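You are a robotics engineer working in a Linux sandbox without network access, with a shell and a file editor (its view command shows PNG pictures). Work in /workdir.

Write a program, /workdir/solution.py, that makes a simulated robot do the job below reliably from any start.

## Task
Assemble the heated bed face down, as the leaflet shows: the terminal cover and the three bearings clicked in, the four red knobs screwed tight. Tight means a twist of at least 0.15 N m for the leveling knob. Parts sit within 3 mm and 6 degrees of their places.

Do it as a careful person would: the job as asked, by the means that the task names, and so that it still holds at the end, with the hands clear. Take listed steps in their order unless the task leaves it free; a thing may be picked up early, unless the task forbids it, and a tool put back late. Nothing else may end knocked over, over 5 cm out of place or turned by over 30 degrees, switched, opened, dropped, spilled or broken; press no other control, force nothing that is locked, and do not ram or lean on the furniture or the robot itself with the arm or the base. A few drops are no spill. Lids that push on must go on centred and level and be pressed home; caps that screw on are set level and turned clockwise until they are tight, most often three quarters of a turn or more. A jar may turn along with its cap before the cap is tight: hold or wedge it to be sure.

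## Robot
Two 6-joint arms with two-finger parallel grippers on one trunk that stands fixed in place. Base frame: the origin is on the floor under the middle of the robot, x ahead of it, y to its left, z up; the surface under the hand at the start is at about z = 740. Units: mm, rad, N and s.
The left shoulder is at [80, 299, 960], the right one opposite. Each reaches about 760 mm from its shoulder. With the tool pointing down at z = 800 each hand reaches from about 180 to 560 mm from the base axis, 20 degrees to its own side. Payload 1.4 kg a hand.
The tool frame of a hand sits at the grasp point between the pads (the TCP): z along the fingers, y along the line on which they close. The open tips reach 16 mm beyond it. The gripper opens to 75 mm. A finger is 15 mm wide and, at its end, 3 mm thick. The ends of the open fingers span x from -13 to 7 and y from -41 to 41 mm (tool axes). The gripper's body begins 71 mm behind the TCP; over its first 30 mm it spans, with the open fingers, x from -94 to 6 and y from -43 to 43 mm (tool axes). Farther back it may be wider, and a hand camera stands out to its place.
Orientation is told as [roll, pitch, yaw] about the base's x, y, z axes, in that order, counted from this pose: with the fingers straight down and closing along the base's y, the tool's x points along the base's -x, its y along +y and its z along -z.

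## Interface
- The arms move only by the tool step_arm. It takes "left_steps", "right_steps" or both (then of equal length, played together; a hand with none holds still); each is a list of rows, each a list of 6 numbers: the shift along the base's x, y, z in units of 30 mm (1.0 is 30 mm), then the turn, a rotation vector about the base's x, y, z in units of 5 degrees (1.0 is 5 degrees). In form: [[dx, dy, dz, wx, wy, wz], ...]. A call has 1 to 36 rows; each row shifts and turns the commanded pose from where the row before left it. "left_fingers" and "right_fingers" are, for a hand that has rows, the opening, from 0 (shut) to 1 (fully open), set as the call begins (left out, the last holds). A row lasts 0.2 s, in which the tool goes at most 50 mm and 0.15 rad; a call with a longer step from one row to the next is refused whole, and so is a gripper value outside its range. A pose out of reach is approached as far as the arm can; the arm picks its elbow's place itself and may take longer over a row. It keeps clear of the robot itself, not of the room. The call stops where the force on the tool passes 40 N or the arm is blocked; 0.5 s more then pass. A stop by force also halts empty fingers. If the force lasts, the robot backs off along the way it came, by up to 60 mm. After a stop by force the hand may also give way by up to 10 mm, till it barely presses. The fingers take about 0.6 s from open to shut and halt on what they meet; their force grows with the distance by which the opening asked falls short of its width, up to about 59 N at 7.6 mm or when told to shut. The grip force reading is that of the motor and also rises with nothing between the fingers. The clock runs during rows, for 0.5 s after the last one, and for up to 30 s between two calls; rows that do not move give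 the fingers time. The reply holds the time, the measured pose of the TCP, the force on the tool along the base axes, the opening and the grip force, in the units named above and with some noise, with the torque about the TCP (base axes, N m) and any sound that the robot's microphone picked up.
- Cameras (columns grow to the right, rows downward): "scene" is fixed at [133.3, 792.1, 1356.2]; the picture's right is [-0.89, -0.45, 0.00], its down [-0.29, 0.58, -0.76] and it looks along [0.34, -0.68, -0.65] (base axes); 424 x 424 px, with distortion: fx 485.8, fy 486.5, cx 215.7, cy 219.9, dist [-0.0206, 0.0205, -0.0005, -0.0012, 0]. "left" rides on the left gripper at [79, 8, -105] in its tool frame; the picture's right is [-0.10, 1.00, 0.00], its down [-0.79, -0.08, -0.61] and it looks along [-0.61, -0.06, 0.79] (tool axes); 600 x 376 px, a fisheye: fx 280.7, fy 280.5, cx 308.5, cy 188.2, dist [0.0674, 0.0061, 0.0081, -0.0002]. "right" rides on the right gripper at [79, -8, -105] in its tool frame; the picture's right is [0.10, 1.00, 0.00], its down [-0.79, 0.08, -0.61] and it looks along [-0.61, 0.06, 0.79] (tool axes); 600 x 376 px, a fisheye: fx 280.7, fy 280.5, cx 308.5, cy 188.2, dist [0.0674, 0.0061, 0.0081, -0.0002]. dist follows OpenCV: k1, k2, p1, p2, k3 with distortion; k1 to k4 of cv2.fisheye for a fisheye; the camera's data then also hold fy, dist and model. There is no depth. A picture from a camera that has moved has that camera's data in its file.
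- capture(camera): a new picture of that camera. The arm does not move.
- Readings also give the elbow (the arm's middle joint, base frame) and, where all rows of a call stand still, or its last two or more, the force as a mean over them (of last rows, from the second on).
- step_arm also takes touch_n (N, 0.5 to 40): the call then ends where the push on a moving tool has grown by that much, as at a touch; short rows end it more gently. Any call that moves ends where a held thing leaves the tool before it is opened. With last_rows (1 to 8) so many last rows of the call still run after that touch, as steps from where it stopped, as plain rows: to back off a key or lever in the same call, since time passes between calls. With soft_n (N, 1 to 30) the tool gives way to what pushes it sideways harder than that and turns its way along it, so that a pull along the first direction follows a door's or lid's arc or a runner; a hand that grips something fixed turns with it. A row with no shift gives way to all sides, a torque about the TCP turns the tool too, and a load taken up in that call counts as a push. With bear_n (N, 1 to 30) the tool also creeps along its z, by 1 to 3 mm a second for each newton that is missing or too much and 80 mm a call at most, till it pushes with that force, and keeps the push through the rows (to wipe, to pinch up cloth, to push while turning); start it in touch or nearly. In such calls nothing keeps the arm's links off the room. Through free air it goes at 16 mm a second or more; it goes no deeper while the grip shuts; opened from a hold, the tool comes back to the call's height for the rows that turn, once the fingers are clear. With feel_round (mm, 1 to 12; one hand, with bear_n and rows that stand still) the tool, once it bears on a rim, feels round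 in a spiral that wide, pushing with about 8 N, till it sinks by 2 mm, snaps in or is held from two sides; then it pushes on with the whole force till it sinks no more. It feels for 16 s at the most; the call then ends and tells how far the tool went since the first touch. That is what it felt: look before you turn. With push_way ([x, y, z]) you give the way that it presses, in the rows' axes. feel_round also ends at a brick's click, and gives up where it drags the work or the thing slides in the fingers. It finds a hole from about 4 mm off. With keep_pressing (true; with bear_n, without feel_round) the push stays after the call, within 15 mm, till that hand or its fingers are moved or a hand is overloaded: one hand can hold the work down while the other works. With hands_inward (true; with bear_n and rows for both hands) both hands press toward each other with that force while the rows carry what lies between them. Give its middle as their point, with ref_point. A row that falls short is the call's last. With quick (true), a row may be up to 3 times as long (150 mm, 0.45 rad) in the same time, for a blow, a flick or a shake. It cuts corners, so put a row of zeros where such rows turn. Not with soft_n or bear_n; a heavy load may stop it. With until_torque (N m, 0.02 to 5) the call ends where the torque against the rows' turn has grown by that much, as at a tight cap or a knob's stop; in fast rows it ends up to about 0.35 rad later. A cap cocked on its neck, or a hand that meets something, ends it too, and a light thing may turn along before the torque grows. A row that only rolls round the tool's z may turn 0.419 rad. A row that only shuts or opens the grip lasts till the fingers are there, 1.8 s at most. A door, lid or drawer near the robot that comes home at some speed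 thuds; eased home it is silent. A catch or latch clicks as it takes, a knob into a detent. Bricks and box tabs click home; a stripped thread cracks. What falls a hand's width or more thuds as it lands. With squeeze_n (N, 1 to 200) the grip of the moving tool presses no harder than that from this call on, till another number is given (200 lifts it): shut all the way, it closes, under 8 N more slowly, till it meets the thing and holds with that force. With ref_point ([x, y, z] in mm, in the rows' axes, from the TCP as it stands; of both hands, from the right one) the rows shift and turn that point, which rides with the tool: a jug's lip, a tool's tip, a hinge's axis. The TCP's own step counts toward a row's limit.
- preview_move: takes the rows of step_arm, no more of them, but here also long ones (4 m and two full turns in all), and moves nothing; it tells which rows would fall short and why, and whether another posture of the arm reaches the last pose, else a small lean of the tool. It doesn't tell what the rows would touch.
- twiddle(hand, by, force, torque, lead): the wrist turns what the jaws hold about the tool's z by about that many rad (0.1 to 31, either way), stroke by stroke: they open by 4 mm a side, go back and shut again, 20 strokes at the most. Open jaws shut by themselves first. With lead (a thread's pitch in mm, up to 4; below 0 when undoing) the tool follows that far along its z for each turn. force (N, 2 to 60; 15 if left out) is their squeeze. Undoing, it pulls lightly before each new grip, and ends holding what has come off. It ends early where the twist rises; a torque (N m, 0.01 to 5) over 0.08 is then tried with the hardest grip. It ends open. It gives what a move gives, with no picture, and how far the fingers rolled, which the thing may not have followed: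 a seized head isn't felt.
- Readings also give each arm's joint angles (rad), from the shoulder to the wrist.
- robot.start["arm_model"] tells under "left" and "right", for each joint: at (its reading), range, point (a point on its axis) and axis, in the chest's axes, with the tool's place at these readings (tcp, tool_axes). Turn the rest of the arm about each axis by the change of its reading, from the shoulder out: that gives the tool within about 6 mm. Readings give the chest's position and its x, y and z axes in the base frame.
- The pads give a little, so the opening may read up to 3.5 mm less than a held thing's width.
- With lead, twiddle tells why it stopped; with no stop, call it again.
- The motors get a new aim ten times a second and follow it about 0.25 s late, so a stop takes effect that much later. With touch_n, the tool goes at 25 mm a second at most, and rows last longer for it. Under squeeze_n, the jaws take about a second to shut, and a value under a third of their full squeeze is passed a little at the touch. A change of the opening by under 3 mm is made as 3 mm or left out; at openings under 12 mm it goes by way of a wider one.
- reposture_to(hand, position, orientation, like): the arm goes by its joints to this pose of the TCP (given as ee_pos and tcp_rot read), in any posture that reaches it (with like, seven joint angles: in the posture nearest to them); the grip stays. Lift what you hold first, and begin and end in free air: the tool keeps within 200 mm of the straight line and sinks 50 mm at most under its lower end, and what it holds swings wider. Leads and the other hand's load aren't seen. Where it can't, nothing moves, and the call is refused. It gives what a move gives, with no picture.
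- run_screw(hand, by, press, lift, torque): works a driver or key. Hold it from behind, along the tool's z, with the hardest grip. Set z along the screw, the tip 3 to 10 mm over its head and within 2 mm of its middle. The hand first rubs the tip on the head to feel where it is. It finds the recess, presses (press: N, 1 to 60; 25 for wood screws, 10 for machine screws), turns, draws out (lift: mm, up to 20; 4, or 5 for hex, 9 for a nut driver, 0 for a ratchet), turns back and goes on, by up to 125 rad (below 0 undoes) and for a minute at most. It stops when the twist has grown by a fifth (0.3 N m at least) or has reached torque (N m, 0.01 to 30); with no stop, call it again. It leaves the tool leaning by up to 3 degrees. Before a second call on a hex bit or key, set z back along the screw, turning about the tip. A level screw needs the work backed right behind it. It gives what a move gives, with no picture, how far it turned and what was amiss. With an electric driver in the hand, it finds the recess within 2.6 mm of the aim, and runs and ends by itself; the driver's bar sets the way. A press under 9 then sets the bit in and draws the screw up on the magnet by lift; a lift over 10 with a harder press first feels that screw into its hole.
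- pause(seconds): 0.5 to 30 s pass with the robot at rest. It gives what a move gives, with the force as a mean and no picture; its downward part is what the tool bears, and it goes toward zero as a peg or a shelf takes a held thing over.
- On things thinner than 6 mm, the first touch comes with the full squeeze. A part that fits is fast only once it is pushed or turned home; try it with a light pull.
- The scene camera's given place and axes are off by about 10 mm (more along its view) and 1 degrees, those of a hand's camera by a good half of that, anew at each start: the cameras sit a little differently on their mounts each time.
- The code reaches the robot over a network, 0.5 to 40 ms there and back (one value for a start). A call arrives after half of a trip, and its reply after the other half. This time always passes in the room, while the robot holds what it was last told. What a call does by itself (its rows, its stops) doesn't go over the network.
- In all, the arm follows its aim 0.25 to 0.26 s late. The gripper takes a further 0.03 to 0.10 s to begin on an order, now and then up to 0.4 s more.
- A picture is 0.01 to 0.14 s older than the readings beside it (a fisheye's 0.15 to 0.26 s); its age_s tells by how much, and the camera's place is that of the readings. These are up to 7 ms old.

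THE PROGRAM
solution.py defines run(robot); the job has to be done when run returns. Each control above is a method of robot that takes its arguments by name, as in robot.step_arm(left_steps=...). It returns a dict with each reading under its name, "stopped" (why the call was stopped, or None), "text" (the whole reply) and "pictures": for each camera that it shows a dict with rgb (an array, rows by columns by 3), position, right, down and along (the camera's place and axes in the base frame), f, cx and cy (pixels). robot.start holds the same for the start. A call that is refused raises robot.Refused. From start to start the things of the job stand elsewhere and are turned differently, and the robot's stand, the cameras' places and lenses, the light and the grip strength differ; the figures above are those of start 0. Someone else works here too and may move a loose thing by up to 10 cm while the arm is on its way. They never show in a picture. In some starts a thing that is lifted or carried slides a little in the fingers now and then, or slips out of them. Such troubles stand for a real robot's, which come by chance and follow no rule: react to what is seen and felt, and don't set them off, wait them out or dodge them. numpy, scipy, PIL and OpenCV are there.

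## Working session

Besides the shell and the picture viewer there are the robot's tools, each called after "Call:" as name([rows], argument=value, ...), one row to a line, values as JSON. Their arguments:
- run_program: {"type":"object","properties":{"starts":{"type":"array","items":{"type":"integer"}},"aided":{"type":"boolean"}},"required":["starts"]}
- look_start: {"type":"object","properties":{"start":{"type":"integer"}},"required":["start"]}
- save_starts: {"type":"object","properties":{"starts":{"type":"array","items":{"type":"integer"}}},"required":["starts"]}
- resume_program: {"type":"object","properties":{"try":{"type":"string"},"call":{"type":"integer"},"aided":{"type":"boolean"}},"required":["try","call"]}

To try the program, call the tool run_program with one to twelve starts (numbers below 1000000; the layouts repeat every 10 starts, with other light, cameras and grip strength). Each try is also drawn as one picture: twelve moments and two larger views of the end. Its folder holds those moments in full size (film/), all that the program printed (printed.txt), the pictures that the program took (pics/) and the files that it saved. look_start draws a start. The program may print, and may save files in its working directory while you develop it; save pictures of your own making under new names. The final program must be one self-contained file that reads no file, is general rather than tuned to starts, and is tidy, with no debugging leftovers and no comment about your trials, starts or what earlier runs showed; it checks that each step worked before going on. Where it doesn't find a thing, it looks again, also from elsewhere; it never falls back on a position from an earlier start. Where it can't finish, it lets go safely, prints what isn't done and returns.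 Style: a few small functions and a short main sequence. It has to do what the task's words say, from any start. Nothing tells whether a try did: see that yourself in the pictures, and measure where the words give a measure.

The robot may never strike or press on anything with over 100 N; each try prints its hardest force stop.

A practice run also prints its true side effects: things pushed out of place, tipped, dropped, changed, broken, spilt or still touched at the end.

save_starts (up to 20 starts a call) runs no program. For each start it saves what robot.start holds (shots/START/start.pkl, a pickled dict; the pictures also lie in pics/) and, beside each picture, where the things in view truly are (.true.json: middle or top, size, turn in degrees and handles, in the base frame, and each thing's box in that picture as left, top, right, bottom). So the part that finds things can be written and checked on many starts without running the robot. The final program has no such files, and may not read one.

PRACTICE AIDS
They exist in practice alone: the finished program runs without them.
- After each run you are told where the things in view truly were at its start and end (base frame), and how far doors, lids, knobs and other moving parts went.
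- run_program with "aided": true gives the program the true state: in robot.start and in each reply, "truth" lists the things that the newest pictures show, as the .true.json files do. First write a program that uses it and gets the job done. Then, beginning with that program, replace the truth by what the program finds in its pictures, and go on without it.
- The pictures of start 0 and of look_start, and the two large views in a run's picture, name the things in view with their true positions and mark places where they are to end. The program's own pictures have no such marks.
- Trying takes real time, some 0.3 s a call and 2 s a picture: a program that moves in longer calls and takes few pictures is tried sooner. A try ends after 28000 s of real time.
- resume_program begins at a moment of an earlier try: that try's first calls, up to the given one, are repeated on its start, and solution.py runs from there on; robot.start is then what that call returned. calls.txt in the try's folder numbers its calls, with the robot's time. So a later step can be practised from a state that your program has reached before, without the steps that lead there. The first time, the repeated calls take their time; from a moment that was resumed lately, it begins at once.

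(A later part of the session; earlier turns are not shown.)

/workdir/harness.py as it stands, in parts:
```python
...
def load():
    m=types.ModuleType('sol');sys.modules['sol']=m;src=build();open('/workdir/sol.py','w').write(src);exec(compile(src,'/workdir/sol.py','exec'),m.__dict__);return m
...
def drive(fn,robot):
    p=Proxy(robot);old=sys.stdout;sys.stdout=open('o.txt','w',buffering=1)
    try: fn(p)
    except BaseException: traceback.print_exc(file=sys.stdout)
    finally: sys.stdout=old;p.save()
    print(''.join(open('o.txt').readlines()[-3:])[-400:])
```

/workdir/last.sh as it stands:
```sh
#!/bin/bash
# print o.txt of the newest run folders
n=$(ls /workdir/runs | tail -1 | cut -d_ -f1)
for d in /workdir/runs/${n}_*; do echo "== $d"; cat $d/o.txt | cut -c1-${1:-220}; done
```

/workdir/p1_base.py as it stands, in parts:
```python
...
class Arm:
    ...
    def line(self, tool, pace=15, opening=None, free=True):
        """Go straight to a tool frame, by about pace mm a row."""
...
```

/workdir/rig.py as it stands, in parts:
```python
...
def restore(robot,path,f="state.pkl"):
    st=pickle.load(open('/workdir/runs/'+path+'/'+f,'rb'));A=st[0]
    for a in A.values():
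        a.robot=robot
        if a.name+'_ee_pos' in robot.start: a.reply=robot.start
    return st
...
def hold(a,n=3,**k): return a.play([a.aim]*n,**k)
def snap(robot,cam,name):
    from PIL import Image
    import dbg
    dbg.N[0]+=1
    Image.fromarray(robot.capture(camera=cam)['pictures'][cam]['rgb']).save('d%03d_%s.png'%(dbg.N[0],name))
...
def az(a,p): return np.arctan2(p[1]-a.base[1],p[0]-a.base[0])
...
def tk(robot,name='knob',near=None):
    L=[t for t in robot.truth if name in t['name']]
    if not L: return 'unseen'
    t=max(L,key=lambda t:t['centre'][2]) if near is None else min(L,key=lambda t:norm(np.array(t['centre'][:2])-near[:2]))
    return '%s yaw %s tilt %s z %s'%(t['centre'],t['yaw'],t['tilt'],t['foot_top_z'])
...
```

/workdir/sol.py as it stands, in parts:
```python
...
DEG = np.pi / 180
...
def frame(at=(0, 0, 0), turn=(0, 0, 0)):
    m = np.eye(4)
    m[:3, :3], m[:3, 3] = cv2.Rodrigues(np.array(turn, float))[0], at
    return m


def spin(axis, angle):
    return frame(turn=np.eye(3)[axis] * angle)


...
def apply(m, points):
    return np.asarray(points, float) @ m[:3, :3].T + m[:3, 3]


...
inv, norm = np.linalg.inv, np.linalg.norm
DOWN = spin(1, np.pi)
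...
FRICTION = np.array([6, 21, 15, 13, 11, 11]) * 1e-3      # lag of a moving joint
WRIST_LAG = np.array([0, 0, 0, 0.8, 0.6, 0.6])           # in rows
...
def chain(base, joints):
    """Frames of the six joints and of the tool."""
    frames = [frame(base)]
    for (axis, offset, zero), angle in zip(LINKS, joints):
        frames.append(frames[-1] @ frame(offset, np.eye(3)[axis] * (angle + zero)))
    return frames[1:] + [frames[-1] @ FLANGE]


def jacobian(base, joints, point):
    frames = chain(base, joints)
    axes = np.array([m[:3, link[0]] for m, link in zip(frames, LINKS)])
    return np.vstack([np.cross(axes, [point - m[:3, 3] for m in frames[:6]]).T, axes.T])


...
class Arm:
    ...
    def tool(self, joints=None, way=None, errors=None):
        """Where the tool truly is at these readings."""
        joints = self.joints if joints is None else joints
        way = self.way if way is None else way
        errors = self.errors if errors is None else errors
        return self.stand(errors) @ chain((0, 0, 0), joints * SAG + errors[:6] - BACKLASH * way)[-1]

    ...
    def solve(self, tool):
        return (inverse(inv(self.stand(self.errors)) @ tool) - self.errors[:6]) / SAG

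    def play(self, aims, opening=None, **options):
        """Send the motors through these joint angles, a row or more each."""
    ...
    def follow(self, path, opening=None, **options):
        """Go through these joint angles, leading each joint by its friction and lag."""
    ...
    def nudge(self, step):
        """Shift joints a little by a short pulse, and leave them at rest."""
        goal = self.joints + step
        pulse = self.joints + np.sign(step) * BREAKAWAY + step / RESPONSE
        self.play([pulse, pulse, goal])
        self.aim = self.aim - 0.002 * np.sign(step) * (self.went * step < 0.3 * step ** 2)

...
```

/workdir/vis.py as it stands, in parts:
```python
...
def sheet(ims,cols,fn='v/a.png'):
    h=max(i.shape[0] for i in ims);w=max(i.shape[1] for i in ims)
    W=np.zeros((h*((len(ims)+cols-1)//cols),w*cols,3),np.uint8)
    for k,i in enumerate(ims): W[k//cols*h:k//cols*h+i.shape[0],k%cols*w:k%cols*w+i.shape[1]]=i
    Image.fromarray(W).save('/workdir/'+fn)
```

Call:
resume_program(try="044_start0", call=430, aided=true)

```text
start 0: the program ran to its end; ended at 799 s after 62 calls; force stops 0; side effects: bed plate is still touched; bed knob0 is still touched; picture: runs/045_start0/film.png
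truly, at the start (base frame, mm): heated bed middle [470.0, 100.0, 763.0], turned -90.0 degrees; silicone spacer middle [638.0, 140.0, 749.0], turned -167.0 degrees; silicone spacer middle [310.0, 474.0, 749.0], turned 56.0 degrees; silicone spacer middle [471.0, 228.0, 749.0], turned -121.0 degrees; silicone spacer middle [309.0, 434.0, 749.0], turned 115.0 degrees; bed carriage middle [441.0, -232.0, 752.0], turned -83.0 degrees; terminal cover middle [523.0, 428.0, 747.0], turned 69.0 degrees; linear bearing middle [402.0, 329.0, 747.0], turned -77.0 degrees; linear bearing middle [315.0, 232.0, 747.0], turned -21.0 degrees; linear bearing middle [602.0, 303.0, 747.0], turned -72.0 degrees; leveling knob middle [331.0, 20.0, 746.0], turned 42.0 degrees; leveling knob middle [534.0, -90.0, 746.0], turned 155.0 degrees; leveling knob middle [459.0, -67.0, 746.0], turned 168.0 degrees; leveling knob middle [296.0, -202.0, 746.0], turned -168.0 degrees; bearing rest middle [505.0, 310.0, 748.0], turned -90.0 degrees
truly, at the end (base frame, mm): heated bed middle [492.0, 99.0, 763.0], turned -98.0 degrees; silicone spacer middle [408.0, 35.0, 753.0], turned 162.0 degrees; silicone spacer middle [577.0, 163.0, 753.0], turned 0.0 degrees; silicone spacer middle [555.0, 14.0, 753.0], turned -146.0 degrees; silicone spacer middle [429.0, 184.0, 753.0], turned 60.0 degrees; bed carriage middle [493.0, 98.0, 774.0], turned -98.0 degrees; linear bearing middle [402.0, 329.0, 747.0], turned -77.0 degrees; linear bearing middle [315.0, 232.0, 747.0], turned -21.0 degrees; linear bearing middle [602.0, 303.0, 747.0], turned -72.0 degrees; leveling knob middle [577.0, 162.0, 772.0], turned 61.0 degrees; leveling knob middle [534.0, -90.0, 746.0], turned 155.0 degrees; leveling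 knob middle [459.0, -67.0, 746.0], turned 168.0 degrees; bearing rest middle [505.0, 310.0, 748.0], turned -90.0 degrees; leaflet middle [786.0, 100.0, 873.0], turned -93.0 degrees
```

```bash
cd /workdir && ./last.sh 170
```

```text
== /workdir/runs/045_start0
 back t 618 11 [-0.4 -4.   4.5] yaw 89 dq [  7  -5  20 -17   0   2] [-0.04, 0.04, -0.05] 47.2  
 shut t 619 14 [-0.5 -3.9  4.8] yaw 89 dq [  6  -4  17 -16   0   2] [0.03, 0.08, -0.02] 35.2  
calls 3
  810 t 628 37 [1.2 5.1 4.4] yaw -89 dq [ -2  -3  13 -12 -18  -8] [0.1, 0.2, 0.0] 35.2  
 back t 633 13 [ 0.5 -2.8  4.7] yaw 90 dq [  5  -2  14 -11  -3   1] [-0.02, -0.03, 0.03] 47.2  
 shut t 634 16 [ 0.2 -2.6  5.1] yaw 90 dq [  5   0  13 -12  -3   1] [0.04, 0.06, -0.02] 35.1  
calls 7
  990 t 642 41 [1.4 4.4 5.1] yaw -89 dq [ -2  -2  16 -14 -15  -8] [0.04, -0.1, -0.01] 35.0  
 back t 647 14 [ 0.1 -4.   5.1] yaw 89 dq [  7  -6  26 -22  -1   1] [-0.01, 0.02, -0.06] 47.1  
 shut t 648 18 [ 0.  -4.2  5.3] yaw 90 dq [  7  -7  28 -24   0   0] [0.1, 0.2, -0.08] 35.1  
calls 11
  1170 t 658 50 [1.8 5.5 4.6] yaw -90 dq [ -3  -5  22 -19 -21  -4] [0.03, -0.16, 0.01] 35.0  
     [547.0, 175.0, 773.0] yaw -40.0 tilt 0 z [767.0, 780.0] | [472.0, 100.0, 763.0] yaw -90.0 tilt 0 z [740.0, 786.0]
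 back t 662 20 [-44.9  -3.5   4.6] yaw 86 dq [  14   -1    1 -154   38   52] [-0.32, -0.1, -0.26] 46.7  
 shut t 664 23 [-35.7  -6.5   5. ] yaw 86 dq [  15   -2    9 -124   40   61] [-0.31, -0.27, -0.47] 31.6  
calls 16
  1350 t 671 46 [ 5.3 16.3  2.8] yaw -89 dq [ -9  -2   6   1 -67 -10] [0.14, -0.01, 0.05] 32.1  
 back t 676 19 [-44.3  -0.4   5.5] yaw 85 dq [   9   -4   11 -161   30   76] [-0.47, -0.19, -0.48] 46.9  
 shut t 677 22 [-39.9  -3.3   5. ] yaw 85 dq [  10   -4   11 -142   39   75] [-0.59, -0.35, -0.54] 31.9  
calls 20
  1530 t 684 44 [ 6.2 14.5  5.6] yaw -89 dq [ -8   2  11  -4 -61  -6] [0.1, -0.07, 0.05] 32.1  
 back t 689 15 [ 0.  -2.9  3.8] yaw 89 dq [  5  -7  28 -23  -1   5] [-0.04, 0.02, 0.03] 47.1  
 shut t 690 18 [ 2.6 -4.1  3.9] yaw 90 dq [  6  -8  30 -15  -1   1] [-0.06, -0.13, -0.07] 34.8  
calls 24
  1710 t 700 47 [4.2 4.3 3.8] yaw -89 dq [ -3   1  11  -1 -15  -4] [0.01, -0.08, 0.02] 35.0  
     [550.0, 175.0, 773.0] yaw -20.0 tilt 0 z [766.0, 779.0] | [474.0, 100.0, 763.0] yaw -91.0 tilt 0 z [740.0, 786.0]
 back t 704 19 [-40.9  -7.2   5.1] yaw 86 dq [  17   -4   15 -151   46   49] [-0.27, -0.1, -0.25] 46.5  
 shut t 705 22 [-36.   -7.7   4.7] yaw 86 dq [  17   -5   17 -132   43   58] [-0.4, -0.33, -0.49] 31.6  
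calls 29
  1890 t 707 28 [-35.6  -7.6   4.7] yaw 77 dq [  1   0   0  -7   2 -18] [-0.06, -0.03, 0.04] 31.6  
 back t 713 21 [-1.3 -1.5  1.4] yaw 90 dq [ 0  6 -6  0  6  7] [0.01, 0.0, -0.06] 46.5  
 shut t 714 24 [ 0.5 -2.4  1.7] yaw 90 dq [ 2  6 -4  6  6  5] [-0.04, -0.06, -0.09] 35.0  
calls 34
  2070 t 723 51 [2.  5.9 1.3] yaw -90 dq [ -5   1   4  -3 -17  -1] [-0.01, -0.2, -0.01] 34.8  
 back t 728 20 [-25.3  -0.8   1. ] yaw 88 dq [  1  -2   4 -92  28  30] [-0.06, -0.07, -0.04] 46.5  
 shut t 729 23 [-15.6  -1.8   3.9] yaw 89 dq [  2   0  16 -70  21  22] [-0.05, 0.1, -0.07] 31.5  
calls 38
  2250 t 737 49 [ 1.4 20.2  3. ] yaw -88 dq [-14   1  10 -21 -69 -12] [0.13, -0.05, 0.05] 31.5  
     [567.0, 164.0, 772.0] yaw 115.0 tilt 0 z [766.0, 779.0] | [485.0, 97.0, 763.0] yaw -96.0 tilt 0 z [740.0, 786.0]
 back t 742 22 [-23.1  -1.6   0.6] yaw 88 dq [  1   1  -1 -80  30  27] [-0.12, 0.0, -0.07] 47.2  
 shut t 743 25 [-15.   -1.5   0.3] yaw 89 dq [  1   2   0 -51  20  19] [-0.09, 0.0, -0.01] 32.1  
calls 43
  2430 t 745 32 [-15.2   2.3   0.1] yaw 78 dq [  0   0   0  -7   0 -19] [0.03, 0.01, 0.07] 32.2  
 back t 750 21 [-18.3  -0.   -1.1] yaw 88 dq [  1   8 -18 -48  18  27] [-0.03, 0.0, -0.08] 47.1  
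 shut t 752 23 [-10.9  -1.3  -1.5] yaw 89 dq [  2   9 -20 -19  16  19] [-0.05, 0.04, -0.06] 32.0  
calls 48
  2610 t 759 43 [-5.6 11.2  2.3] yaw -89 dq [ -5   3   6 -38 -34 -13] [0.05, -0.07, 0.0] 31.9  
 back t 764 15 [-18.3  -3.8   0.6] yaw 89 dq [  3   9 -12 -53  30  22] [-0.09, -0.04, -0.04] 46.7  
 shut t 765 18 [-10.3  -4.    0.2] yaw 89 dq [  3   8 -10 -26  22  15] [-0.04, -0.05, -0.05] 31.6  
calls 52
  2790 t 773 39 [-3.9 12.8  2.6] yaw -89 dq [ -7  10  -5 -25 -41  -9] [0.07, -0.08, 0.05] 31.6  
     [574.0, 163.0, 772.0] yaw 57.0 tilt 0 z [766.0, 779.0] | [490.0, 98.0, 763.0] yaw -97.0 tilt 0 z [740.0, 786.0]
 back t 778 16 [-15.2  -0.7  -1.6] yaw 89 dq [  1   3  -6 -47  15  22] [-0.09, -0.04, -0.03] 46.4  
 shut t 779 18 [-8.3 -2.2 -1.9] yaw 89 dq [  1   2  -5 -22  15  14] [0.0, 0.03, -0.05] 32.2  
calls 57
  2970 t 786 36 [-3.9 10.3  1.6] yaw -89 dq [ -4   5   2 -27 -34 -12] [0.04, -0.07, 0.05] 32.2  
 back t 791 18 [-14.8  -1.9  -0.5] yaw 89 dq [  1   5  -4 -49  21  19] [-0.09, 0.0, -0.07] 47.2  
 shut t 792 22 [-7.1 -2.6 -0.9] yaw 89 dq [  1   5  -4 -20  17  13] [-0.04, 0.0, -0.02] 32.1  
calls 61
  3150 t 799 43 [-3.7  8.   1. ] yaw -89 dq [ -5   2   8 -30 -20  -8] [0.11, -0.09, 0.05] 32.1  
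```

```bash
cd /workdir
cat >> rig.py <<'E'
def wrist_path(a,q0,point,rolls):
    goal=apply(a.tool(q0,0),point)[:2];q=q0.copy();out=[]
    for r in rolls:
        q[5]=r
        for _ in range(3):
            p=apply(a.tool(q,0),point);J=jacobian(a.base,q,apply(chain(a.base,q)[-1],point))[:2,3:5]
            q[3:5]+=np.linalg.solve(J,goal-p[:2])
        out.append(q.copy())
    return out
E
cat > solution.py <<'E'
import sys
sys.path.insert(0,'/workdir')
import harness,pickle,time
S=harness.load()
from sol import *
from dbg import *
from rig import *
def main(robot):
    A,V,TR,bed,held,seat=restore(robot,'044_start0')
    a=A['left'];o=A['right'];goal=bed@seat;total=0;t0=time.time()
    pt=apply(held,(0,0,7.5));c=apply(a.tool(),pt)
    def rep(t,r):
        print(t,'t %.0f %.0f'%(r['t'],time.time()-t0),(apply(a.tool(),pt)-c).round(1),'q5 %.2f'%a.joints[5],'dq',((a.aim-a.joints)*1000).round().astype(int),r['left_torque'],a.width,r['left_finger_force'],r['stopped'] or '',r.get('heard',''))
    q0=a.solve(frame(c-(0,0,0))@spin(2,az(a,c))@spin(1,-10.4*DEG)@DOWN@frame(-pt));print(q0,a.joints)
    def go(f,t,pace=.125,**k):
        P=wrist_path(a,q0,pt,np.linspace(f,t,int(abs(t-f)/pace)+2))
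        return a.follow(P[1:],**k)
    a.follow([q0]);rep('start',a.reply);a.joints=a.joints
    L=1.83
    def stroke(f,t,**k):
        P=np.array(wrist_path(a,q0,pt,np.linspace(f,t,int(abs(t-f)/.125)+2)));d=np.diff(P,axis=0);d=np.vstack([d,0*d[:1]])
        aims=[P[i+1]+FRICTION*np.sign(d[i])*(abs(d[i])>1e-4)+WRIST_LAG*d[i+1] for i in range(len(P)-1)]
        return a.play(aims+[aims[-1],P[-1]],**k)
    rep('first',stroke(0,-L));total=L
    for k in range(14):
        t0=time.time()
        hold(a,2,opening=51);rep(' back',stroke(-L,L));assert norm(apply(a.tool(),pt)[:2]-c[:2])<6
        rep(' shut',hold(a,3,opening=33));assert a.width>34
        pickle.dump((A,V,TR,bed,held,seat,q0,pt,c),open('state%d.pkl'%k,'wb'));print('calls',len(robot.log)-1)
        r=stroke(L,-L,until_torque=.2);total+=L-a.joints[5];rep('  %.2f'%(total/6.283),r)
        if k%3==2 or r['stopped']: snap(robot,a.name,'t');print('    ',tk(robot),'|',tk(robot,'heated'))
        if r['stopped']: print(r['text']);break
    print('\n\n\n')
def run(robot): harness.drive(main,robot)
E
```

```text
(no output)
```

Call:
resume_program(try="044_start0", call=415, aided=true)

```text
start 0: the program ran to its end; ended at 731 s after 47 calls; force stops 0; side effects: bed plate is still touched; bed knob0 is still touched; picture: runs/046_start0/film.png
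truly, at the start (base frame, mm): heated bed middle [470.0, 100.0, 763.0], turned -90.0 degrees; silicone spacer middle [638.0, 140.0, 749.0], turned -167.0 degrees; silicone spacer middle [310.0, 474.0, 749.0], turned 56.0 degrees; silicone spacer middle [471.0, 228.0, 749.0], turned -121.0 degrees; silicone spacer middle [309.0, 434.0, 749.0], turned 115.0 degrees; bed carriage middle [441.0, -232.0, 752.0], turned -83.0 degrees; terminal cover middle [523.0, 428.0, 747.0], turned 69.0 degrees; linear bearing middle [402.0, 329.0, 747.0], turned -77.0 degrees; linear bearing middle [315.0, 232.0, 747.0], turned -21.0 degrees; linear bearing middle [602.0, 303.0, 747.0], turned -72.0 degrees; leveling knob middle [331.0, 20.0, 746.0], turned 42.0 degrees; leveling knob middle [534.0, -90.0, 746.0], turned 155.0 degrees; leveling knob middle [459.0, -67.0, 746.0], turned 168.0 degrees; leveling knob middle [296.0, -202.0, 746.0], turned -168.0 degrees; bearing rest middle [505.0, 310.0, 748.0], turned -90.0 degrees
truly, at the end (base frame, mm): heated bed middle [473.0, 101.0, 763.0], turned -90.0 degrees; silicone spacer middle [398.0, 26.0, 753.0], turned 177.0 degrees; silicone spacer middle [548.0, 177.0, 753.0], turned 8.0 degrees; silicone spacer middle [548.0, 27.0, 753.0], turned -140.0 degrees; silicone spacer middle [398.0, 176.0, 753.0], turned 68.0 degrees; bed carriage middle [473.0, 100.0, 774.0], turned -90.0 degrees; terminal cover middle [548.0, 101.0, 751.0], turned 90.0 degrees; linear bearing middle [402.0, 329.0, 747.0], turned -77.0 degrees; linear bearing middle [315.0, 232.0, 747.0], turned -21.0 degrees; linear bearing middle [602.0, 303.0, 747.0], turned -72.0 degrees; leveling knob middle [548.0, 176.0, 772.0], turned -160.0 degrees;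 leveling knob middle [534.0, -90.0, 746.0], turned 155.0 degrees; leveling knob middle [459.0, -67.0, 746.0], turned 168.0 degrees; bearing rest middle [505.0, 310.0, 748.0], turned -90.0 degrees; leaflet middle [786.0, 100.0, 873.0], turned -93.0 degrees
```

```bash
cd /workdir && ./last.sh 170 | grep -v "^right\|^chest\|elbow"
```

```text
== /workdir/runs/046_start0
[-0.23   1.124  0.859  1.002 -0.049  0.009] [-0.231  1.063  0.979  0.902 -0.045  0.012]
start t 557 4 [ 0.6 -0.5  0.8] q5 0.01 dq [  2   7 -10   9  -4  -3] [-0.01, 0.01, -0.01] 34.7 55.6  
first t 562 16 [-1.5  1.2 -0.1] q5 -1.81 dq [  2  -6  17 -20 -10 -18] [0.09, 0.0, 0.05] 34.7 55.6  
 back t 570 19 [-0.2 -0.1  1.2] q5 1.83 dq [  2  -4  18 -18  -6   4] [0.01, -0.02, -0.07] 50.7 0.1  
 shut t 571 22 [-1.2  0.   1.3] q5 1.83 dq [  2  -4  20 -24  -4   3] [-0.05, -0.03, -0.06] 35.2 14.7  
calls 5
  0.87 t 579 42 [-1.3  0.6  0.5] q5 -1.81 dq [ -1  -5  18 -21  -1 -17] [0.02, 0.14, 0.14] 35.1 14.6  
 back t 587 19 [1.8 0.3 3.4] q5 1.83 dq [  1  -5  30 -23  -7   4] [0.04, -0.04, -0.04] 51.1 0.0  
 shut t 589 23 [-0.2  0.3  3.7] q5 1.83 dq [  1  -3  27 -30  -5   3] [-0.04, 0.0, -0.03] 35.4 12.0  
calls 9
  1.45 t 596 42 [-0.8  1.2  2.8] q5 -1.82 dq [ -1   2  14 -19  -4 -13] [0.07, 0.11, 0.08] 35.1 17.0  
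 back t 604 19 [-0.2  0.4  2.7] q5 1.83 dq [  2   2  12 -16  -9   3] [0.0, 0.02, -0.09] 51.1 0.0  
 shut t 606 22 [-0.4  0.6  2.7] q5 1.83 dq [  2   2  14 -18  -9   3] [0.01, -0.06, -0.03] 35.4 12.8  
calls 13
  2.03 t 613 43 [-0.7  1.   2. ] q5 -1.81 dq [ -1  -3  21 -22  -3 -17] [0.03, 0.12, 0.11] 35.0 15.9  
     [547.0, 175.0, 774.0] yaw 36.0 tilt 0 z [768.0, 781.0] | [472.0, 100.0, 763.0] yaw -90.0 tilt 0 z [740.0, 786.0]
 back t 622 19 [0.1 1.1 2.4] q5 1.83 dq [ -1  -2  19 -21  -6   0] [0.0, 0.01, -0.02] 51.0 0.0  
 shut t 623 23 [-0.5  1.2  2.6] q5 1.83 dq [ -1  -4  24 -28  -5   1] [-0.08, -0.13, 0.02] 35.0 12.1  
calls 18
  2.61 t 631 44 [-1.3 -0.8  1.8] q5 -1.81 dq [ -3  -6  24 -26  12 -15] [-0.05, -0.01, 0.05] 34.5 8.2  
 back t 639 19 [1.  1.6 1.1] q5 1.83 dq [ -1  -3  15 -13  -9   3] [0.03, 0.03, -0.06] 51.4 0.0  
 shut t 641 24 [0.1 1.6 1.1] q5 1.83 dq [ -1  -2  14 -16  -7   2] [0.0, 0.14, -0.04] 34.5 12.8  
calls 22
  3.19 t 648 49 [-1.1 -0.4  0. ] q5 -1.82 dq [ -1  -2  11 -12   6 -15] [0.04, 0.14, 0.05] 34.3 11.5  
 back t 656 23 [-1.1  1.8  0.6] q5 1.83 dq [ -2  -2  13 -18  -6   2] [0.07, 0.0, -0.06] 51.4 0.0  
 shut t 658 29 [-0.2  1.5  1.3] q5 1.83 dq [ -1  -2  16 -18  -7   1] [-0.1, 0.03, -0.06] 34.5 12.3  
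calls 26
  3.77 t 666 52 [-0.8  0.8  0.5] q5 -1.82 dq [ -5  -7  22 -23   8 -11] [0.03, 0.1, 0.1] 34.3 11.3  
     [547.0, 176.0, 773.0] yaw 137.0 tilt 0 z [767.0, 780.0] | [472.0, 100.0, 763.0] yaw -90.0 tilt 0 z [740.0, 786.0]
 back t 674 24 [1.  2.3 0.7] q5 1.83 dq [ -3  -6  20 -17  -7   1] [-0.03, -0.04, -0.06] 51.4 0.0  
 shut t 676 29 [0.2 2.5 1.3] q5 1.83 dq [ -3  -4  18 -20  -7   1] [-0.07, 0.05, 0.01] 34.6 7.2  
calls 31
  4.35 t 683 56 [-1.4 -0.6  0.1] q5 -1.82 dq [ -2  -6  18 -19  10 -12] [-0.01, -0.01, 0.04] 34.3 10.7  
 back t 691 26 [-0.9  2.9 -0.4] q5 1.83 dq [ -3  -4  12 -17  -9   0] [0.02, 0.01, -0.04] 51.4 0.0  
 shut t 693 30 [0.3 2.6 0. ] q5 1.83 dq [ -2  -3  13 -13  -9  -1] [-0.09, -0.05, 0.03] 34.7 8.9  
calls 35
  4.93 t 701 61 [-0.8 -0.3 -0.5] q5 -1.82 dq [ -5 -10  24 -23  13  -8] [-0.02, 0.0, 0.06] 34.3 10.7  
 back t 709 25 [-0.4  4.1 -1.5] q5 1.83 dq [ -7  -7  14 -16  -7   1] [0.01, 0.02, -0.06] 51.4 0.0  
 shut t 711 29 [-0.   4.1 -1.4] q5 1.83 dq [ -7  -7  14 -15  -7   1] [-0.08, -0.01, -0.03] 34.6 8.4  
calls 39
  5.52 t 718 57 [-1.4 -1.2 -0.9] q5 -1.82 dq [ -4  -9  19 -19  20 -10] [-0.06, 0.02, 0.09] 34.5 7.4  
     [547.0, 176.0, 772.0] yaw -132.0 tilt 0 z [765.0, 778.0] | [473.0, 101.0, 763.0] yaw -90.0 tilt 0 z [740.0, 786.0]
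 back t 727 27 [-1.8  4.3 -3.1] q5 1.83 dq [-6 -4  1 -9 -6  2] [0.0, -0.05, -0.03] 51.5 0.1  
 shut t 728 32 [-0.2  4.1 -2. ] q5 1.83 dq [-6 -4  5 -8 -7 -1] [-0.12, -0.05, -0.02] 34.5 15.5  
calls 44
  5.60 t 731 43 [ 2.7  4.4 -2.1] q5 1.31 dq [  0   0   0  -5  -2 -21] [0.0, 0.09, -0.07] 34.3 14.4 stopped in row 7 (left hand): the torque grew by the amount asked; the 
     [548.0, 176.0, 772.0] yaw -160.0 tilt 0 z [765.0, 778.0] | [473.0, 101.0, 763.0] yaw -90.0 tilt 0 z [740.0, 786.0]
t: 730.6
left_ee_pos: [549.4, 180.3, 784.8]
left_tcp_rot: [0.019, -0.197, 1.065]
left_wrist_force: [0.9, 0.5, 2.0]
left_torque: [0.0, 0.09, -0.07]
left_width: 34.5
left_finger_force: 14.4
left_joint angles: [0.222, 1.127, 0.0, 0.855, 1.122, 1.766, 1.285]
left joints allow a turn about the tool's z of: [0.698, -0.698]
stopped in row 7 (left hand): the torque grew by the amount asked; the commanded pose is now the measured one
```

```bash
cd /workdir && cat > solution.py <<'E'
import sys
sys.path.insert(0,'/workdir')
import harness,pickle,time
S=harness.load()
from sol import *
from dbg import *
from rig import *
def main(robot):
    A,V,TR,bed,held,seat,q0,pt,c=restore(robot,'046_start0','state9.pkl')
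    a=A['left'];o=A['right'];hold(a,3,opening=0)
    for k,q in enumerate(wrist_path(a,q0,pt,1.83-.07*np.arange(1,26))):
        r=a.play([q]*2)
        print('%.2f'%q[5],(apply(a.tool(),pt)-c).round(1),'q5 %.3f'%a.joints[5],'dq',((a.aim-a.joints)*1000).round().astype(int),r['left_torque'],a.width,r['left_finger_force'],r['stopped'] or '',r.get('heard',''))
        if k%4==3: snap(robot,a.name,'t');print('    ',tk(robot),'|',tk(robot,'heated'))
        if r['stopped'] or r.get('heard') or abs(a.aim-a.joints)[5]>.2: break
    snap(robot,a.name,'t');print('    ',tk(robot),'|',tk(robot,'heated'))
    print('\n\n\n')
def run(robot): harness.drive(main,robot)
E
```

```text
(no output)
```

Call:
resume_program(try="046_start0", call=459, aided=true)

```text
start 0: the program ran to its end; ended at 754 s after 33 calls; force stops 0; side effects: bed plate is still touched; bed knob0 is still touched; picture: runs/047_start0/film.png
truly, at the start (base frame, mm): heated bed middle [470.0, 100.0, 763.0], turned -90.0 degrees; silicone spacer middle [638.0, 140.0, 749.0], turned -167.0 degrees; silicone spacer middle [310.0, 474.0, 749.0], turned 56.0 degrees; silicone spacer middle [471.0, 228.0, 749.0], turned -121.0 degrees; silicone spacer middle [309.0, 434.0, 749.0], turned 115.0 degrees; bed carriage middle [441.0, -232.0, 752.0], turned -83.0 degrees; terminal cover middle [523.0, 428.0, 747.0], turned 69.0 degrees; linear bearing middle [402.0, 329.0, 747.0], turned -77.0 degrees; linear bearing middle [315.0, 232.0, 747.0], turned -21.0 degrees; linear bearing middle [602.0, 303.0, 747.0], turned -72.0 degrees; leveling knob middle [331.0, 20.0, 746.0], turned 42.0 degrees; leveling knob middle [534.0, -90.0, 746.0], turned 155.0 degrees; leveling knob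 middle [459.0, -67.0, 746.0], turned 168.0 degrees; leveling knob middle [296.0, -202.0, 746.0], turned -168.0 degrees; bearing rest middle [505.0, 310.0, 748.0], turned -90.0 degrees
truly, at the end (base frame, mm): heated bed middle [473.0, 101.0, 763.0], turned -90.0 degrees; silicone spacer middle [398.0, 26.0, 753.0], turned 177.0 degrees; silicone spacer middle [549.0, 177.0, 753.0], turned 8.0 degrees; silicone spacer middle [548.0, 27.0, 753.0], turned -141.0 degrees; silicone spacer middle [399.0, 177.0, 753.0], turned 68.0 degrees; bed carriage middle [474.0, 100.0, 774.0], turned -90.0 degrees; terminal cover middle [548.0, 101.0, 751.0], turned 90.0 degrees; linear bearing middle [402.0, 329.0, 747.0], turned -77.0 degrees; linear bearing middle [315.0, 232.0, 747.0], turned -21.0 degrees; linear bearing middle [602.0, 303.0, 747.0], turned -72.0 degrees; leveling knob middle [548.0, 176.0, 772.0], turned 129.0 degrees; leveling knob middle [534.0, -90.0, 746.0], turned 155.0 degrees; leveling knob middle [459.0, -67.0, 746.0], turned 168.0 degrees; bearing rest middle [505.0, 310.0, 748.0], turned -90.0 degrees; leaflet middle [786.0, 100.0, 873.0], turned -93.0 degrees
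```

```bash
cd /workdir && ./last.sh 170
```

```text
== /workdir/runs/047_start0
1.76 [ 0.2  4.  -2.2] q5 1.789 dq [ -6  -3   4  -9  -7 -29] [-0.07, -0.09, 0.06] 34.1 58.7  
1.69 [ 0.4  4.1 -2. ] q5 1.723 dq [ -6  -4   5 -11  -7 -33] [-0.09, -0.2, 0.06] 34.1 58.9  
1.62 [ 0.8  4.  -2. ] q5 1.649 dq [ -6  -4   6  -9  -8 -29] [-0.13, -0.16, 0.09] 34.1 57.5  
1.55 [ 0.9  4.  -2.3] q5 1.587 dq [ -6  -5   7 -10  -9 -37] [-0.22, -0.3, 0.1] 33.9 56.8  
     [548.0, 176.0, 772.0] yaw -144.0 tilt 0 z [765.0, 778.0] | [473.0, 101.0, 763.0] yaw -90.0 tilt 0 z [740.0, 786.0]
1.48 [ 1.6  3.9 -2.1] q5 1.510 dq [ -6  -4   6  -6 -10 -30] [-0.16, -0.35, 0.1] 33.9 57.0  
1.41 [ 1.8  3.7 -2. ] q5 1.442 dq [ -5  -4   5  -5 -11 -32] [-0.21, -0.47, 0.08] 33.9 58.0  
1.34 [ 2.3  3.5 -2. ] q5 1.375 dq [ -5  -4   5  -3 -12 -35] [-0.26, -0.47, 0.09] 33.9 56.7  
1.27 [ 2.4  3.6 -2. ] q5 1.328 dq [ -6  -3   4  -6 -11 -58] [-0.36, 0.25, 0.42] 33.9 57.5  
     [548.0, 176.0, 772.0] yaw -159.0 tilt 0 z [765.0, 778.0] | [473.0, 101.0, 763.0] yaw -90.0 tilt 0 z [740.0, 786.0]
1.20 [ 3.1  3.4 -1.9] q5 1.234 dq [ -6  -3   3   1 -10 -34] [-0.31, -0.53, 0.11] 33.9 56.8  
1.13 [ 3.3  3.2 -2.1] q5 1.155 dq [ -6  -2   1   6  -9 -25] [-0.35, -0.43, 0.07] 33.9 57.2  
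1.06 [ 3.5  3.  -1.8] q5 1.091 dq [ -7  -2   2   6  -9 -31] [-0.35, -0.43, 0.11] 33.9 56.8  
0.99 [ 4.1  2.6 -1.9] q5 1.021 dq [ -6  -3   3   8  -8 -31] [-0.24, -0.35, 0.1] 33.9 57.4  
     [548.0, 176.0, 772.0] yaw -177.0 tilt 0 z [765.0, 778.0] | [473.0, 101.0, 763.0] yaw -90.0 tilt 0 z [740.0, 786.0]
0.92 [ 4.3  2.3 -1.8] q5 0.947 dq [ -6  -3   3  10  -7 -27] [-0.14, -0.2, 0.1] 33.9 57.4  
0.85 [ 4.5  2.2 -2. ] q5 0.881 dq [ -6  -4   3  10  -7 -31] [-0.14, -0.21, 0.11] 33.9 56.8  
0.78 [ 4.7  1.9 -1.9] q5 0.810 dq [ -6  -3   2  13  -7 -30] [-0.1, -0.18, 0.1] 33.9 57.7  
0.71 [ 4.9  1.9 -2.1] q5 0.740 dq [ -6  -3  -1  16  -7 -30] [-0.26, -0.22, 0.08] 33.9 57.1  
     [549.0, 176.0, 772.0] yaw 167.0 tilt 0 z [765.0, 778.0] | [473.0, 101.0, 763.0] yaw -90.0 tilt 0 z [740.0, 786.0]
0.64 [ 5.   1.7 -2. ] q5 0.667 dq [ -6  -3  -1  18  -7 -27] [-0.09, -0.13, 0.08] 33.9 57.0  
0.57 [ 5.   1.4 -2.2] q5 0.599 dq [ -5  -3  -1  19  -8 -29] [-0.04, -0.09, 0.07] 33.9 57.3  
0.50 [ 5.3  1.3 -2. ] q5 0.529 dq [ -4  -3   0  20  -9 -29] [0.08, -0.06, 0.11] 33.9 57.0  
0.43 [ 5.5  1.  -2. ] q5 0.460 dq [ -3  -3  -1  21 -11 -30] [0.05, 0.0, 0.12] 33.9 56.7  
     [549.0, 176.0, 772.0] yaw 151.0 tilt 0 z [765.0, 778.0] | [473.0, 101.0, 763.0] yaw -90.0 tilt 0 z [740.0, 786.0]
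0.36 [ 5.4  1.1 -2. ] q5 0.391 dq [ -3  -4   0  21 -12 -31] [0.13, -0.05, 0.09] 33.8 57.0  
0.29 [ 5.8  1.7 -2.1] q5 0.316 dq [ -4  -3  -1  24 -12 -26] [0.27, -0.04, 0.08] 33.8 57.1  
0.22 [ 5.8  1.4 -2. ] q5 0.248 dq [ -3  -4  -1  23 -13 -28] [0.23, -0.06, 0.1] 33.8 56.5  
0.15 [ 5.8  1.1 -2. ] q5 0.176 dq [ -1  -3  -2  25 -15 -26] [0.26, -0.05, 0.09] 33.8 57.1  
     [548.0, 176.0, 772.0] yaw 134.0 tilt 0 z [765.0, 778.0] | [473.0, 101.0, 763.0] yaw -90.0 tilt 0 z [740.0, 786.0]
0.08 [ 6.   1.2 -2. ] q5 0.101 dq [ -1  -4  -1  26 -15 -21] [0.26, -0.05, 0.12] 33.8 56.9  
     [548.0, 176.0, 772.0] yaw 129.0 tilt 0 z [765.0, 778.0] | [473.0, 101.0, 763.0] yaw -90.0 tilt 0 z [740.0, 786.0]
```

```bash
cd /workdir && cat > solution.py <<'E'
import sys
sys.path.insert(0,'/workdir')
import harness,pickle,time
S=harness.load()
from sol import *
from dbg import *
from rig import *
def main(robot):
    A,V,TR,bed,held,seat,q0,pt,c=restore(robot,'046_start0','state9.pkl')
    a=A['left'];o=A['right'];L=1.83
    def stroke(f,t,**k):
        P=np.array(wrist_path(a,q0,pt,np.linspace(f,t,int(abs(t-f)/.125)+2)));d=np.diff(P,axis=0);d=np.vstack([d,0*d[:1]])
        aims=[P[i+1]+FRICTION*np.sign(d[i])*(abs(d[i])>1e-4)+WRIST_LAG*d[i+1] for i in range(len(P)-1)]
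        return a.play(aims+[aims[-1],P[-1]],**k)
    stroke(L,0);start=0;total=5.52+L/6.283;over=0
    for n in range(3):
        last=start
        for k,q in enumerate(wrist_path(a,q0,pt,np.arange(start-.14,-L,-.14))):
            r=a.play([q]*3);last=q[5]
            print('%.2f'%(total+(start-a.joints[5])/6.283),(apply(a.tool(),pt)-c).round(1),'q5 %.3f'%a.joints[5],'dq',((a.aim-a.joints)*1000).round().astype(int),r['left_torque'][2],a.width,r['left_finger_force'],r['stopped'] or '',r.get('heard',''))
            if abs(a.aim-a.joints)[5]>.04:
                snap(robot,a.name,'t');print('    ',tk(robot),'|',tk(robot,'heated'))
                if not over: pickle.dump((A,V,TR,bed,held,seat,q0,pt,c),open('state.pkl','wb'));print('calls',len(robot.log)-1);hold(a,3,opening=0)
                over+=1
            if r['stopped'] or r.get('heard') or abs(a.aim-a.joints)[5]>.25 or over>8: print('\n\n\n');return
        total+=(start-a.joints[5])/6.283;snap(robot,a.name,'t');print('    ',tk(robot),'|',tk(robot,'heated'))
        hold(a,2,opening=51);stroke(last,L);a.nudge((q0-a.joints)*(1,0,0,0,0,0));hold(a,3,opening=32);start=L
    print('\n\n\n')
def run(robot): harness.drive(main,robot)
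E
```

```text
(no output)
```

Call:
resume_program(try="046_start0", call=459, aided=true)

```text
start 0: the program ran to its end; ended at 774 s after 41 calls; force stops 0; side effects: bed plate is still touched; bed knob0 is still touched; picture: runs/048_start0/film.png
truly, at the start (base frame, mm): heated bed middle [470.0, 100.0, 763.0], turned -90.0 degrees; silicone spacer middle [638.0, 140.0, 749.0], turned -167.0 degrees; silicone spacer middle [310.0, 474.0, 749.0], turned 56.0 degrees; silicone spacer middle [471.0, 228.0, 749.0], turned -121.0 degrees; silicone spacer middle [309.0, 434.0, 749.0], turned 115.0 degrees; bed carriage middle [441.0, -232.0, 752.0], turned -83.0 degrees; terminal cover middle [523.0, 428.0, 747.0], turned 69.0 degrees; linear bearing middle [402.0, 329.0, 747.0], turned -77.0 degrees; linear bearing middle [315.0, 232.0, 747.0], turned -21.0 degrees; linear bearing middle [602.0, 303.0, 747.0], turned -72.0 degrees; leveling knob middle [331.0, 20.0, 746.0], turned 42.0 degrees; leveling knob middle [534.0, -90.0, 746.0], turned 155.0 degrees; leveling knob middle [459.0, -67.0, 746.0], turned 168.0 degrees; leveling knob middle [296.0, -202.0, 746.0], turned -168.0 degrees; bearing rest middle [505.0, 310.0, 748.0], turned -90.0 degrees
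truly, at the end (base frame, mm): heated bed middle [470.0, 95.0, 763.0], turned -81.0 degrees; silicone spacer middle [407.0, 10.0, 753.0], turned -174.0 degrees; silicone spacer middle [533.0, 181.0, 753.0], turned 17.0 degrees; silicone spacer middle [555.0, 33.0, 753.0], turned -132.0 degrees; silicone spacer middle [384.0, 159.0, 753.0], turned 77.0 degrees; bed carriage middle [470.0, 95.0, 775.0], turned -81.0 degrees; terminal cover middle [544.0, 106.0, 751.0], turned 98.0 degrees; linear bearing middle [402.0, 329.0, 747.0], turned -77.0 degrees; linear bearing middle [315.0, 232.0, 747.0], turned -21.0 degrees; linear bearing middle [602.0, 303.0, 747.0], turned -72.0 degrees; leveling knob middle [533.0, 181.0, 772.0], turned -21.0 degrees; leveling knob middle [534.0, -90.0, 746.0], turned 155.0 degrees; leveling knob middle [459.0, -67.0, 746.0], turned 168.0 degrees; bearing rest middle [505.0, 310.0, 748.0], turned -90.0 degrees; leaflet middle [786.0, 100.0, 873.0], turned -93.0 degrees
```

```bash
cd /workdir && ./last.sh 150
```

```text
== /workdir/runs/048_start0
5.83 [ 5.1  1.2 -2. ] q5 -0.120 dq [ -3  -3  -2  23 -10 -20] 0.1 34.3 14.0  
5.85 [ 4.8  1.  -2. ] q5 -0.262 dq [ -3  -4  -1  22  -8 -18] 0.12 34.3 14.4  
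5.87 [ 4.6  0.7 -2.4] q5 -0.398 dq [ -3  -5   2  20  -7 -22] 0.08 34.5 14.8  
5.90 [ 4.3  0.3 -2.3] q5 -0.536 dq [ -2  -4  -1  21  -7 -24] 0.08 34.5 14.4  
5.92 [ 3.7  0.2 -2.4] q5 -0.677 dq [ -2  -3   0  19  -3 -23] 0.15 34.5 14.5  
5.94 [ 3.2 -0.1 -2.3] q5 -0.823 dq [ -2  -4   1  16   0 -17] 0.1 34.5 14.7  
5.96 [ 2.9 -0.1 -2.5] q5 -0.962 dq [ -3  -5   5  12   2 -18] 0.1 34.5 14.0  
5.99 [ 2.2 -0.4 -2.3] q5 -1.096 dq [ -2  -4   5  10   4 -24] 0.11 34.3 13.7  
6.01 [ 1.7 -0.4 -2.5] q5 -1.237 dq [ -2  -5   6   7   6 -23] 0.12 34.3 13.9  
6.03 [ 0.5 -0.3 -2.6] q5 -1.382 dq [ -3 -10  15  -6   8 -18] 0.15 34.2 13.1  
6.05 [ 0.1 -0.2 -2.6] q5 -1.511 dq [ -3  -9  14  -4   8 -29] 0.16 34.2 13.1  
6.07 [-0.9 -0.  -2.4] q5 -1.655 dq [ -3  -9  15 -10   9 -25] 0.21 34.2 14.0  
6.10 [-1.1  0.1 -2.4] q5 -1.784 dq [ -3  -9  14  -8  11 -36] 0.25 34.2 13.7  
     [548.0, 176.0, 771.0] yaw 21.0 tilt 0 z [765.0, 778.0] | [473.0, 101.0, 763.0] yaw -90.0 tilt 0 z [740.0, 786.0]
6.14 [-31.4   4.8  -2.5] q5 1.536 dq [  1  -7   2 -95  12 154] -1.32 35.5 23.6  
     [514.0, 180.0, 771.0] yaw 36.0 tilt 0 z [765.0, 778.0] | [461.0, 88.0, 763.0] yaw -75.0 tilt 0 z [740.0, 786.0]
calls 21
6.14 [-31.2   4.6  -2.5] q5 1.519 dq [   2   -6    1 -114   12   31] -0.28 35.2 56.7  
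6.16 [-30.8   5.   -2.4] q5 1.435 dq [   1   -6    1 -123   11  -25] 0.25 35.2 57.0  
6.18 [-30.    5.3  -2.5] q5 1.309 dq [   2   -5    0 -121    5  -39] 0.39 35.2 57.1  
6.20 [-29.3   5.7  -2.1] q5 1.178 dq [   2   -4   -2 -119   -1  -48] 0.49 35.2 57.0  
     [516.0, 181.0, 771.0] yaw 16.0 tilt 0 z [765.0, 778.0] | [462.0, 89.0, 763.0] yaw -76.0 tilt 0 z [740.0, 786.0]
6.22 [-29.4   5.9  -2.4] q5 1.044 dq [   2   -4   -4 -118   -5  -54] 0.55 35.1 56.4  
     [516.0, 181.0, 771.0] yaw 8.0 tilt 0 z [765.0, 778.0] | [462.0, 89.0, 763.0] yaw -76.0 tilt 0 z [740.0, 786.0]
6.24 [-29.2   6.1  -2.4] q5 0.916 dq [   2   -4   -4 -118   -9  -66] 0.63 35.1 56.6  
     [517.0, 181.0, 771.0] yaw 1.0 tilt 0 z [765.0, 778.0] | [462.0, 89.0, 763.0] yaw -76.0 tilt 0 z [740.0, 786.0]
6.26 [-28.7   6.4  -2.5] q5 0.785 dq [   0   -3   -7 -114  -12  -75] 0.71 35.1 56.7  
     [517.0, 181.0, 771.0] yaw -6.0 tilt 0 z [765.0, 778.0] | [462.0, 89.0, 763.0] yaw -76.0 tilt 0 z [740.0, 786.0]
6.28 [-28.2   6.6  -2.8] q5 0.651 dq [   0   -2  -10 -108  -16  -81] 0.8 35.1 55.9  
     [517.0, 181.0, 771.0] yaw -13.0 tilt 0 z [765.0, 778.0] | [463.0, 89.0, 763.0] yaw -76.0 tilt 0 z [740.0, 786.0]
6.30 [-20.8   6.3  -3. ] q5 0.515 dq [ -3  -2 -10 -78 -19 -85] 0.73 35.0 55.6  
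     [525.0, 182.0, 771.0] yaw -18.0 tilt 0 z [765.0, 778.0] | [466.0, 93.0, 763.0] yaw -79.0 tilt 0 z [740.0, 786.0]
6.33 [-12.7   4.8  -3. ] q5 0.365 dq [ -5  -1 -11 -43 -17 -75] 0.62 34.8 55.1  
     [532.0, 181.0, 771.0] yaw -21.0 tilt 0 z [765.0, 778.0] | [469.0, 95.0, 763.0] yaw -81.0 tilt 0 z [740.0, 786.0]
6.35 [-9.2  3.9 -3.1] q5 0.199 dq [ -5  -1 -11 -27 -10 -49] 0.35 33.9 49.2  
     [533.0, 181.0, 772.0] yaw -21.0 tilt 0 z [765.0, 778.0] | [470.0, 95.0, 763.0] yaw -81.0 tilt 0 z [740.0, 786.0]
```

```bash
cd /workdir
ls shots/0 shots/0/pics; cat > t28.py <<'E'
import json,glob,numpy as np,cv2,vis
ims=[]
for s in range(10):
    T={}
    for k in (s,s+10):
      for f in glob.glob(f'shots/{k}/pics/*.true.json')+glob.glob(f'shots/{k}/*.true.json'):
        d=json.load(open(f));d=d if isinstance(d,list) else d.get('things',d)
        for t in d:
            if not any(u['name']==t['name'] and abs(np.array(u['centre'])-t['centre']).max()<3 for u in T.values()): T[len(T)]=t
    im=np.full((330,560,3),235,np.uint8);P=lambda x,y:(int((620-y)/2),int((860-x)/2))
    for side in (1,-1):
        for r,c in((515,(0,150,0)),(640,(200,120,0))): cv2.circle(im,P(60,300*side),r//2,c,1)
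    far=[]
    for t in T.values():
        x,y,_=t['centre'];w,h,_=t['size'];a=np.radians(t['yaw']);R=np.array([[np.cos(a),-np.sin(a)],[np.sin(a),np.cos(a)]])
        c={'heated':(0,0,0),'silicone':(255,120,0),'bed':(90,170,0),'terminal':(0,150,150),'linear':(60,60,220),'leveling':(220,0,0)}.get(t['name'].split()[0],(140,140,140))
        cv2.polylines(im,[np.array([P(*(R@(np.array(k)*(w/2,h/2))+(x,y))) for k in((1,1),(1,-1),(-1,-1),(-1,1))])],True,c,2 if w<100 else 1)
        if 'heated' in t['name']: cv2.circle(im,P(*(R@(0,75)+(x,y))),4,(0,160,0),-1)
        r=min(np.hypot(x-60,y-300),np.hypot(x-60,y+300))
        if r>600 and c!=(140,140,140): far.append((t['name'].split()[-1],int(r),int((t['yaw']-np.degrees(np.arctan2(y-300*np.sign(y),x-60))+90)%180-90)))
    cv2.line(im,P(440,620),P(440,-500),(200,200,200),1);cv2.putText(im,str(s),(5,20),0,.7,(0,0,0),2);ims.append(im);print(s,len(T),far,sorted({t['name'] for t in T.values()}-{'heated bed','silicone spacer','bed carriage','terminal cover','linear bearing','leveling knob'}))
vis.sheet(ims,3)
E
python t28.py
```

```text
shots/0:
pics
start.pkl

shots/0/pics:
000_left.json
000_left.png
000_left.true.json
000_right.json
000_right.png
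000_right.true.json
000_scene.json
000_scene.png
000_scene.true.json
0 15 [] ['bearing rest']
1 15 [] ['bearing rest']
2 15 [('cover', 647, 57)] ['bearing rest']
3 15 [('bearing', 688, 13), ('bearing', 700, 73)] ['bearing rest']
4 15 [('bearing', 620, 76), ('bearing', 658, 81)] ['bearing rest']
5 15 [('spacer', 602, -33), ('bearing', 667, 12)] ['bearing rest']
6 15 [('spacer', 623, 70), ('spacer', 610, 73)] ['bearing rest']
7 15 [] ['bearing rest']
8 15 [('spacer', 623, 46), ('bearing', 642, 88)] ['bearing rest']
9 15 [] ['bearing rest']
```

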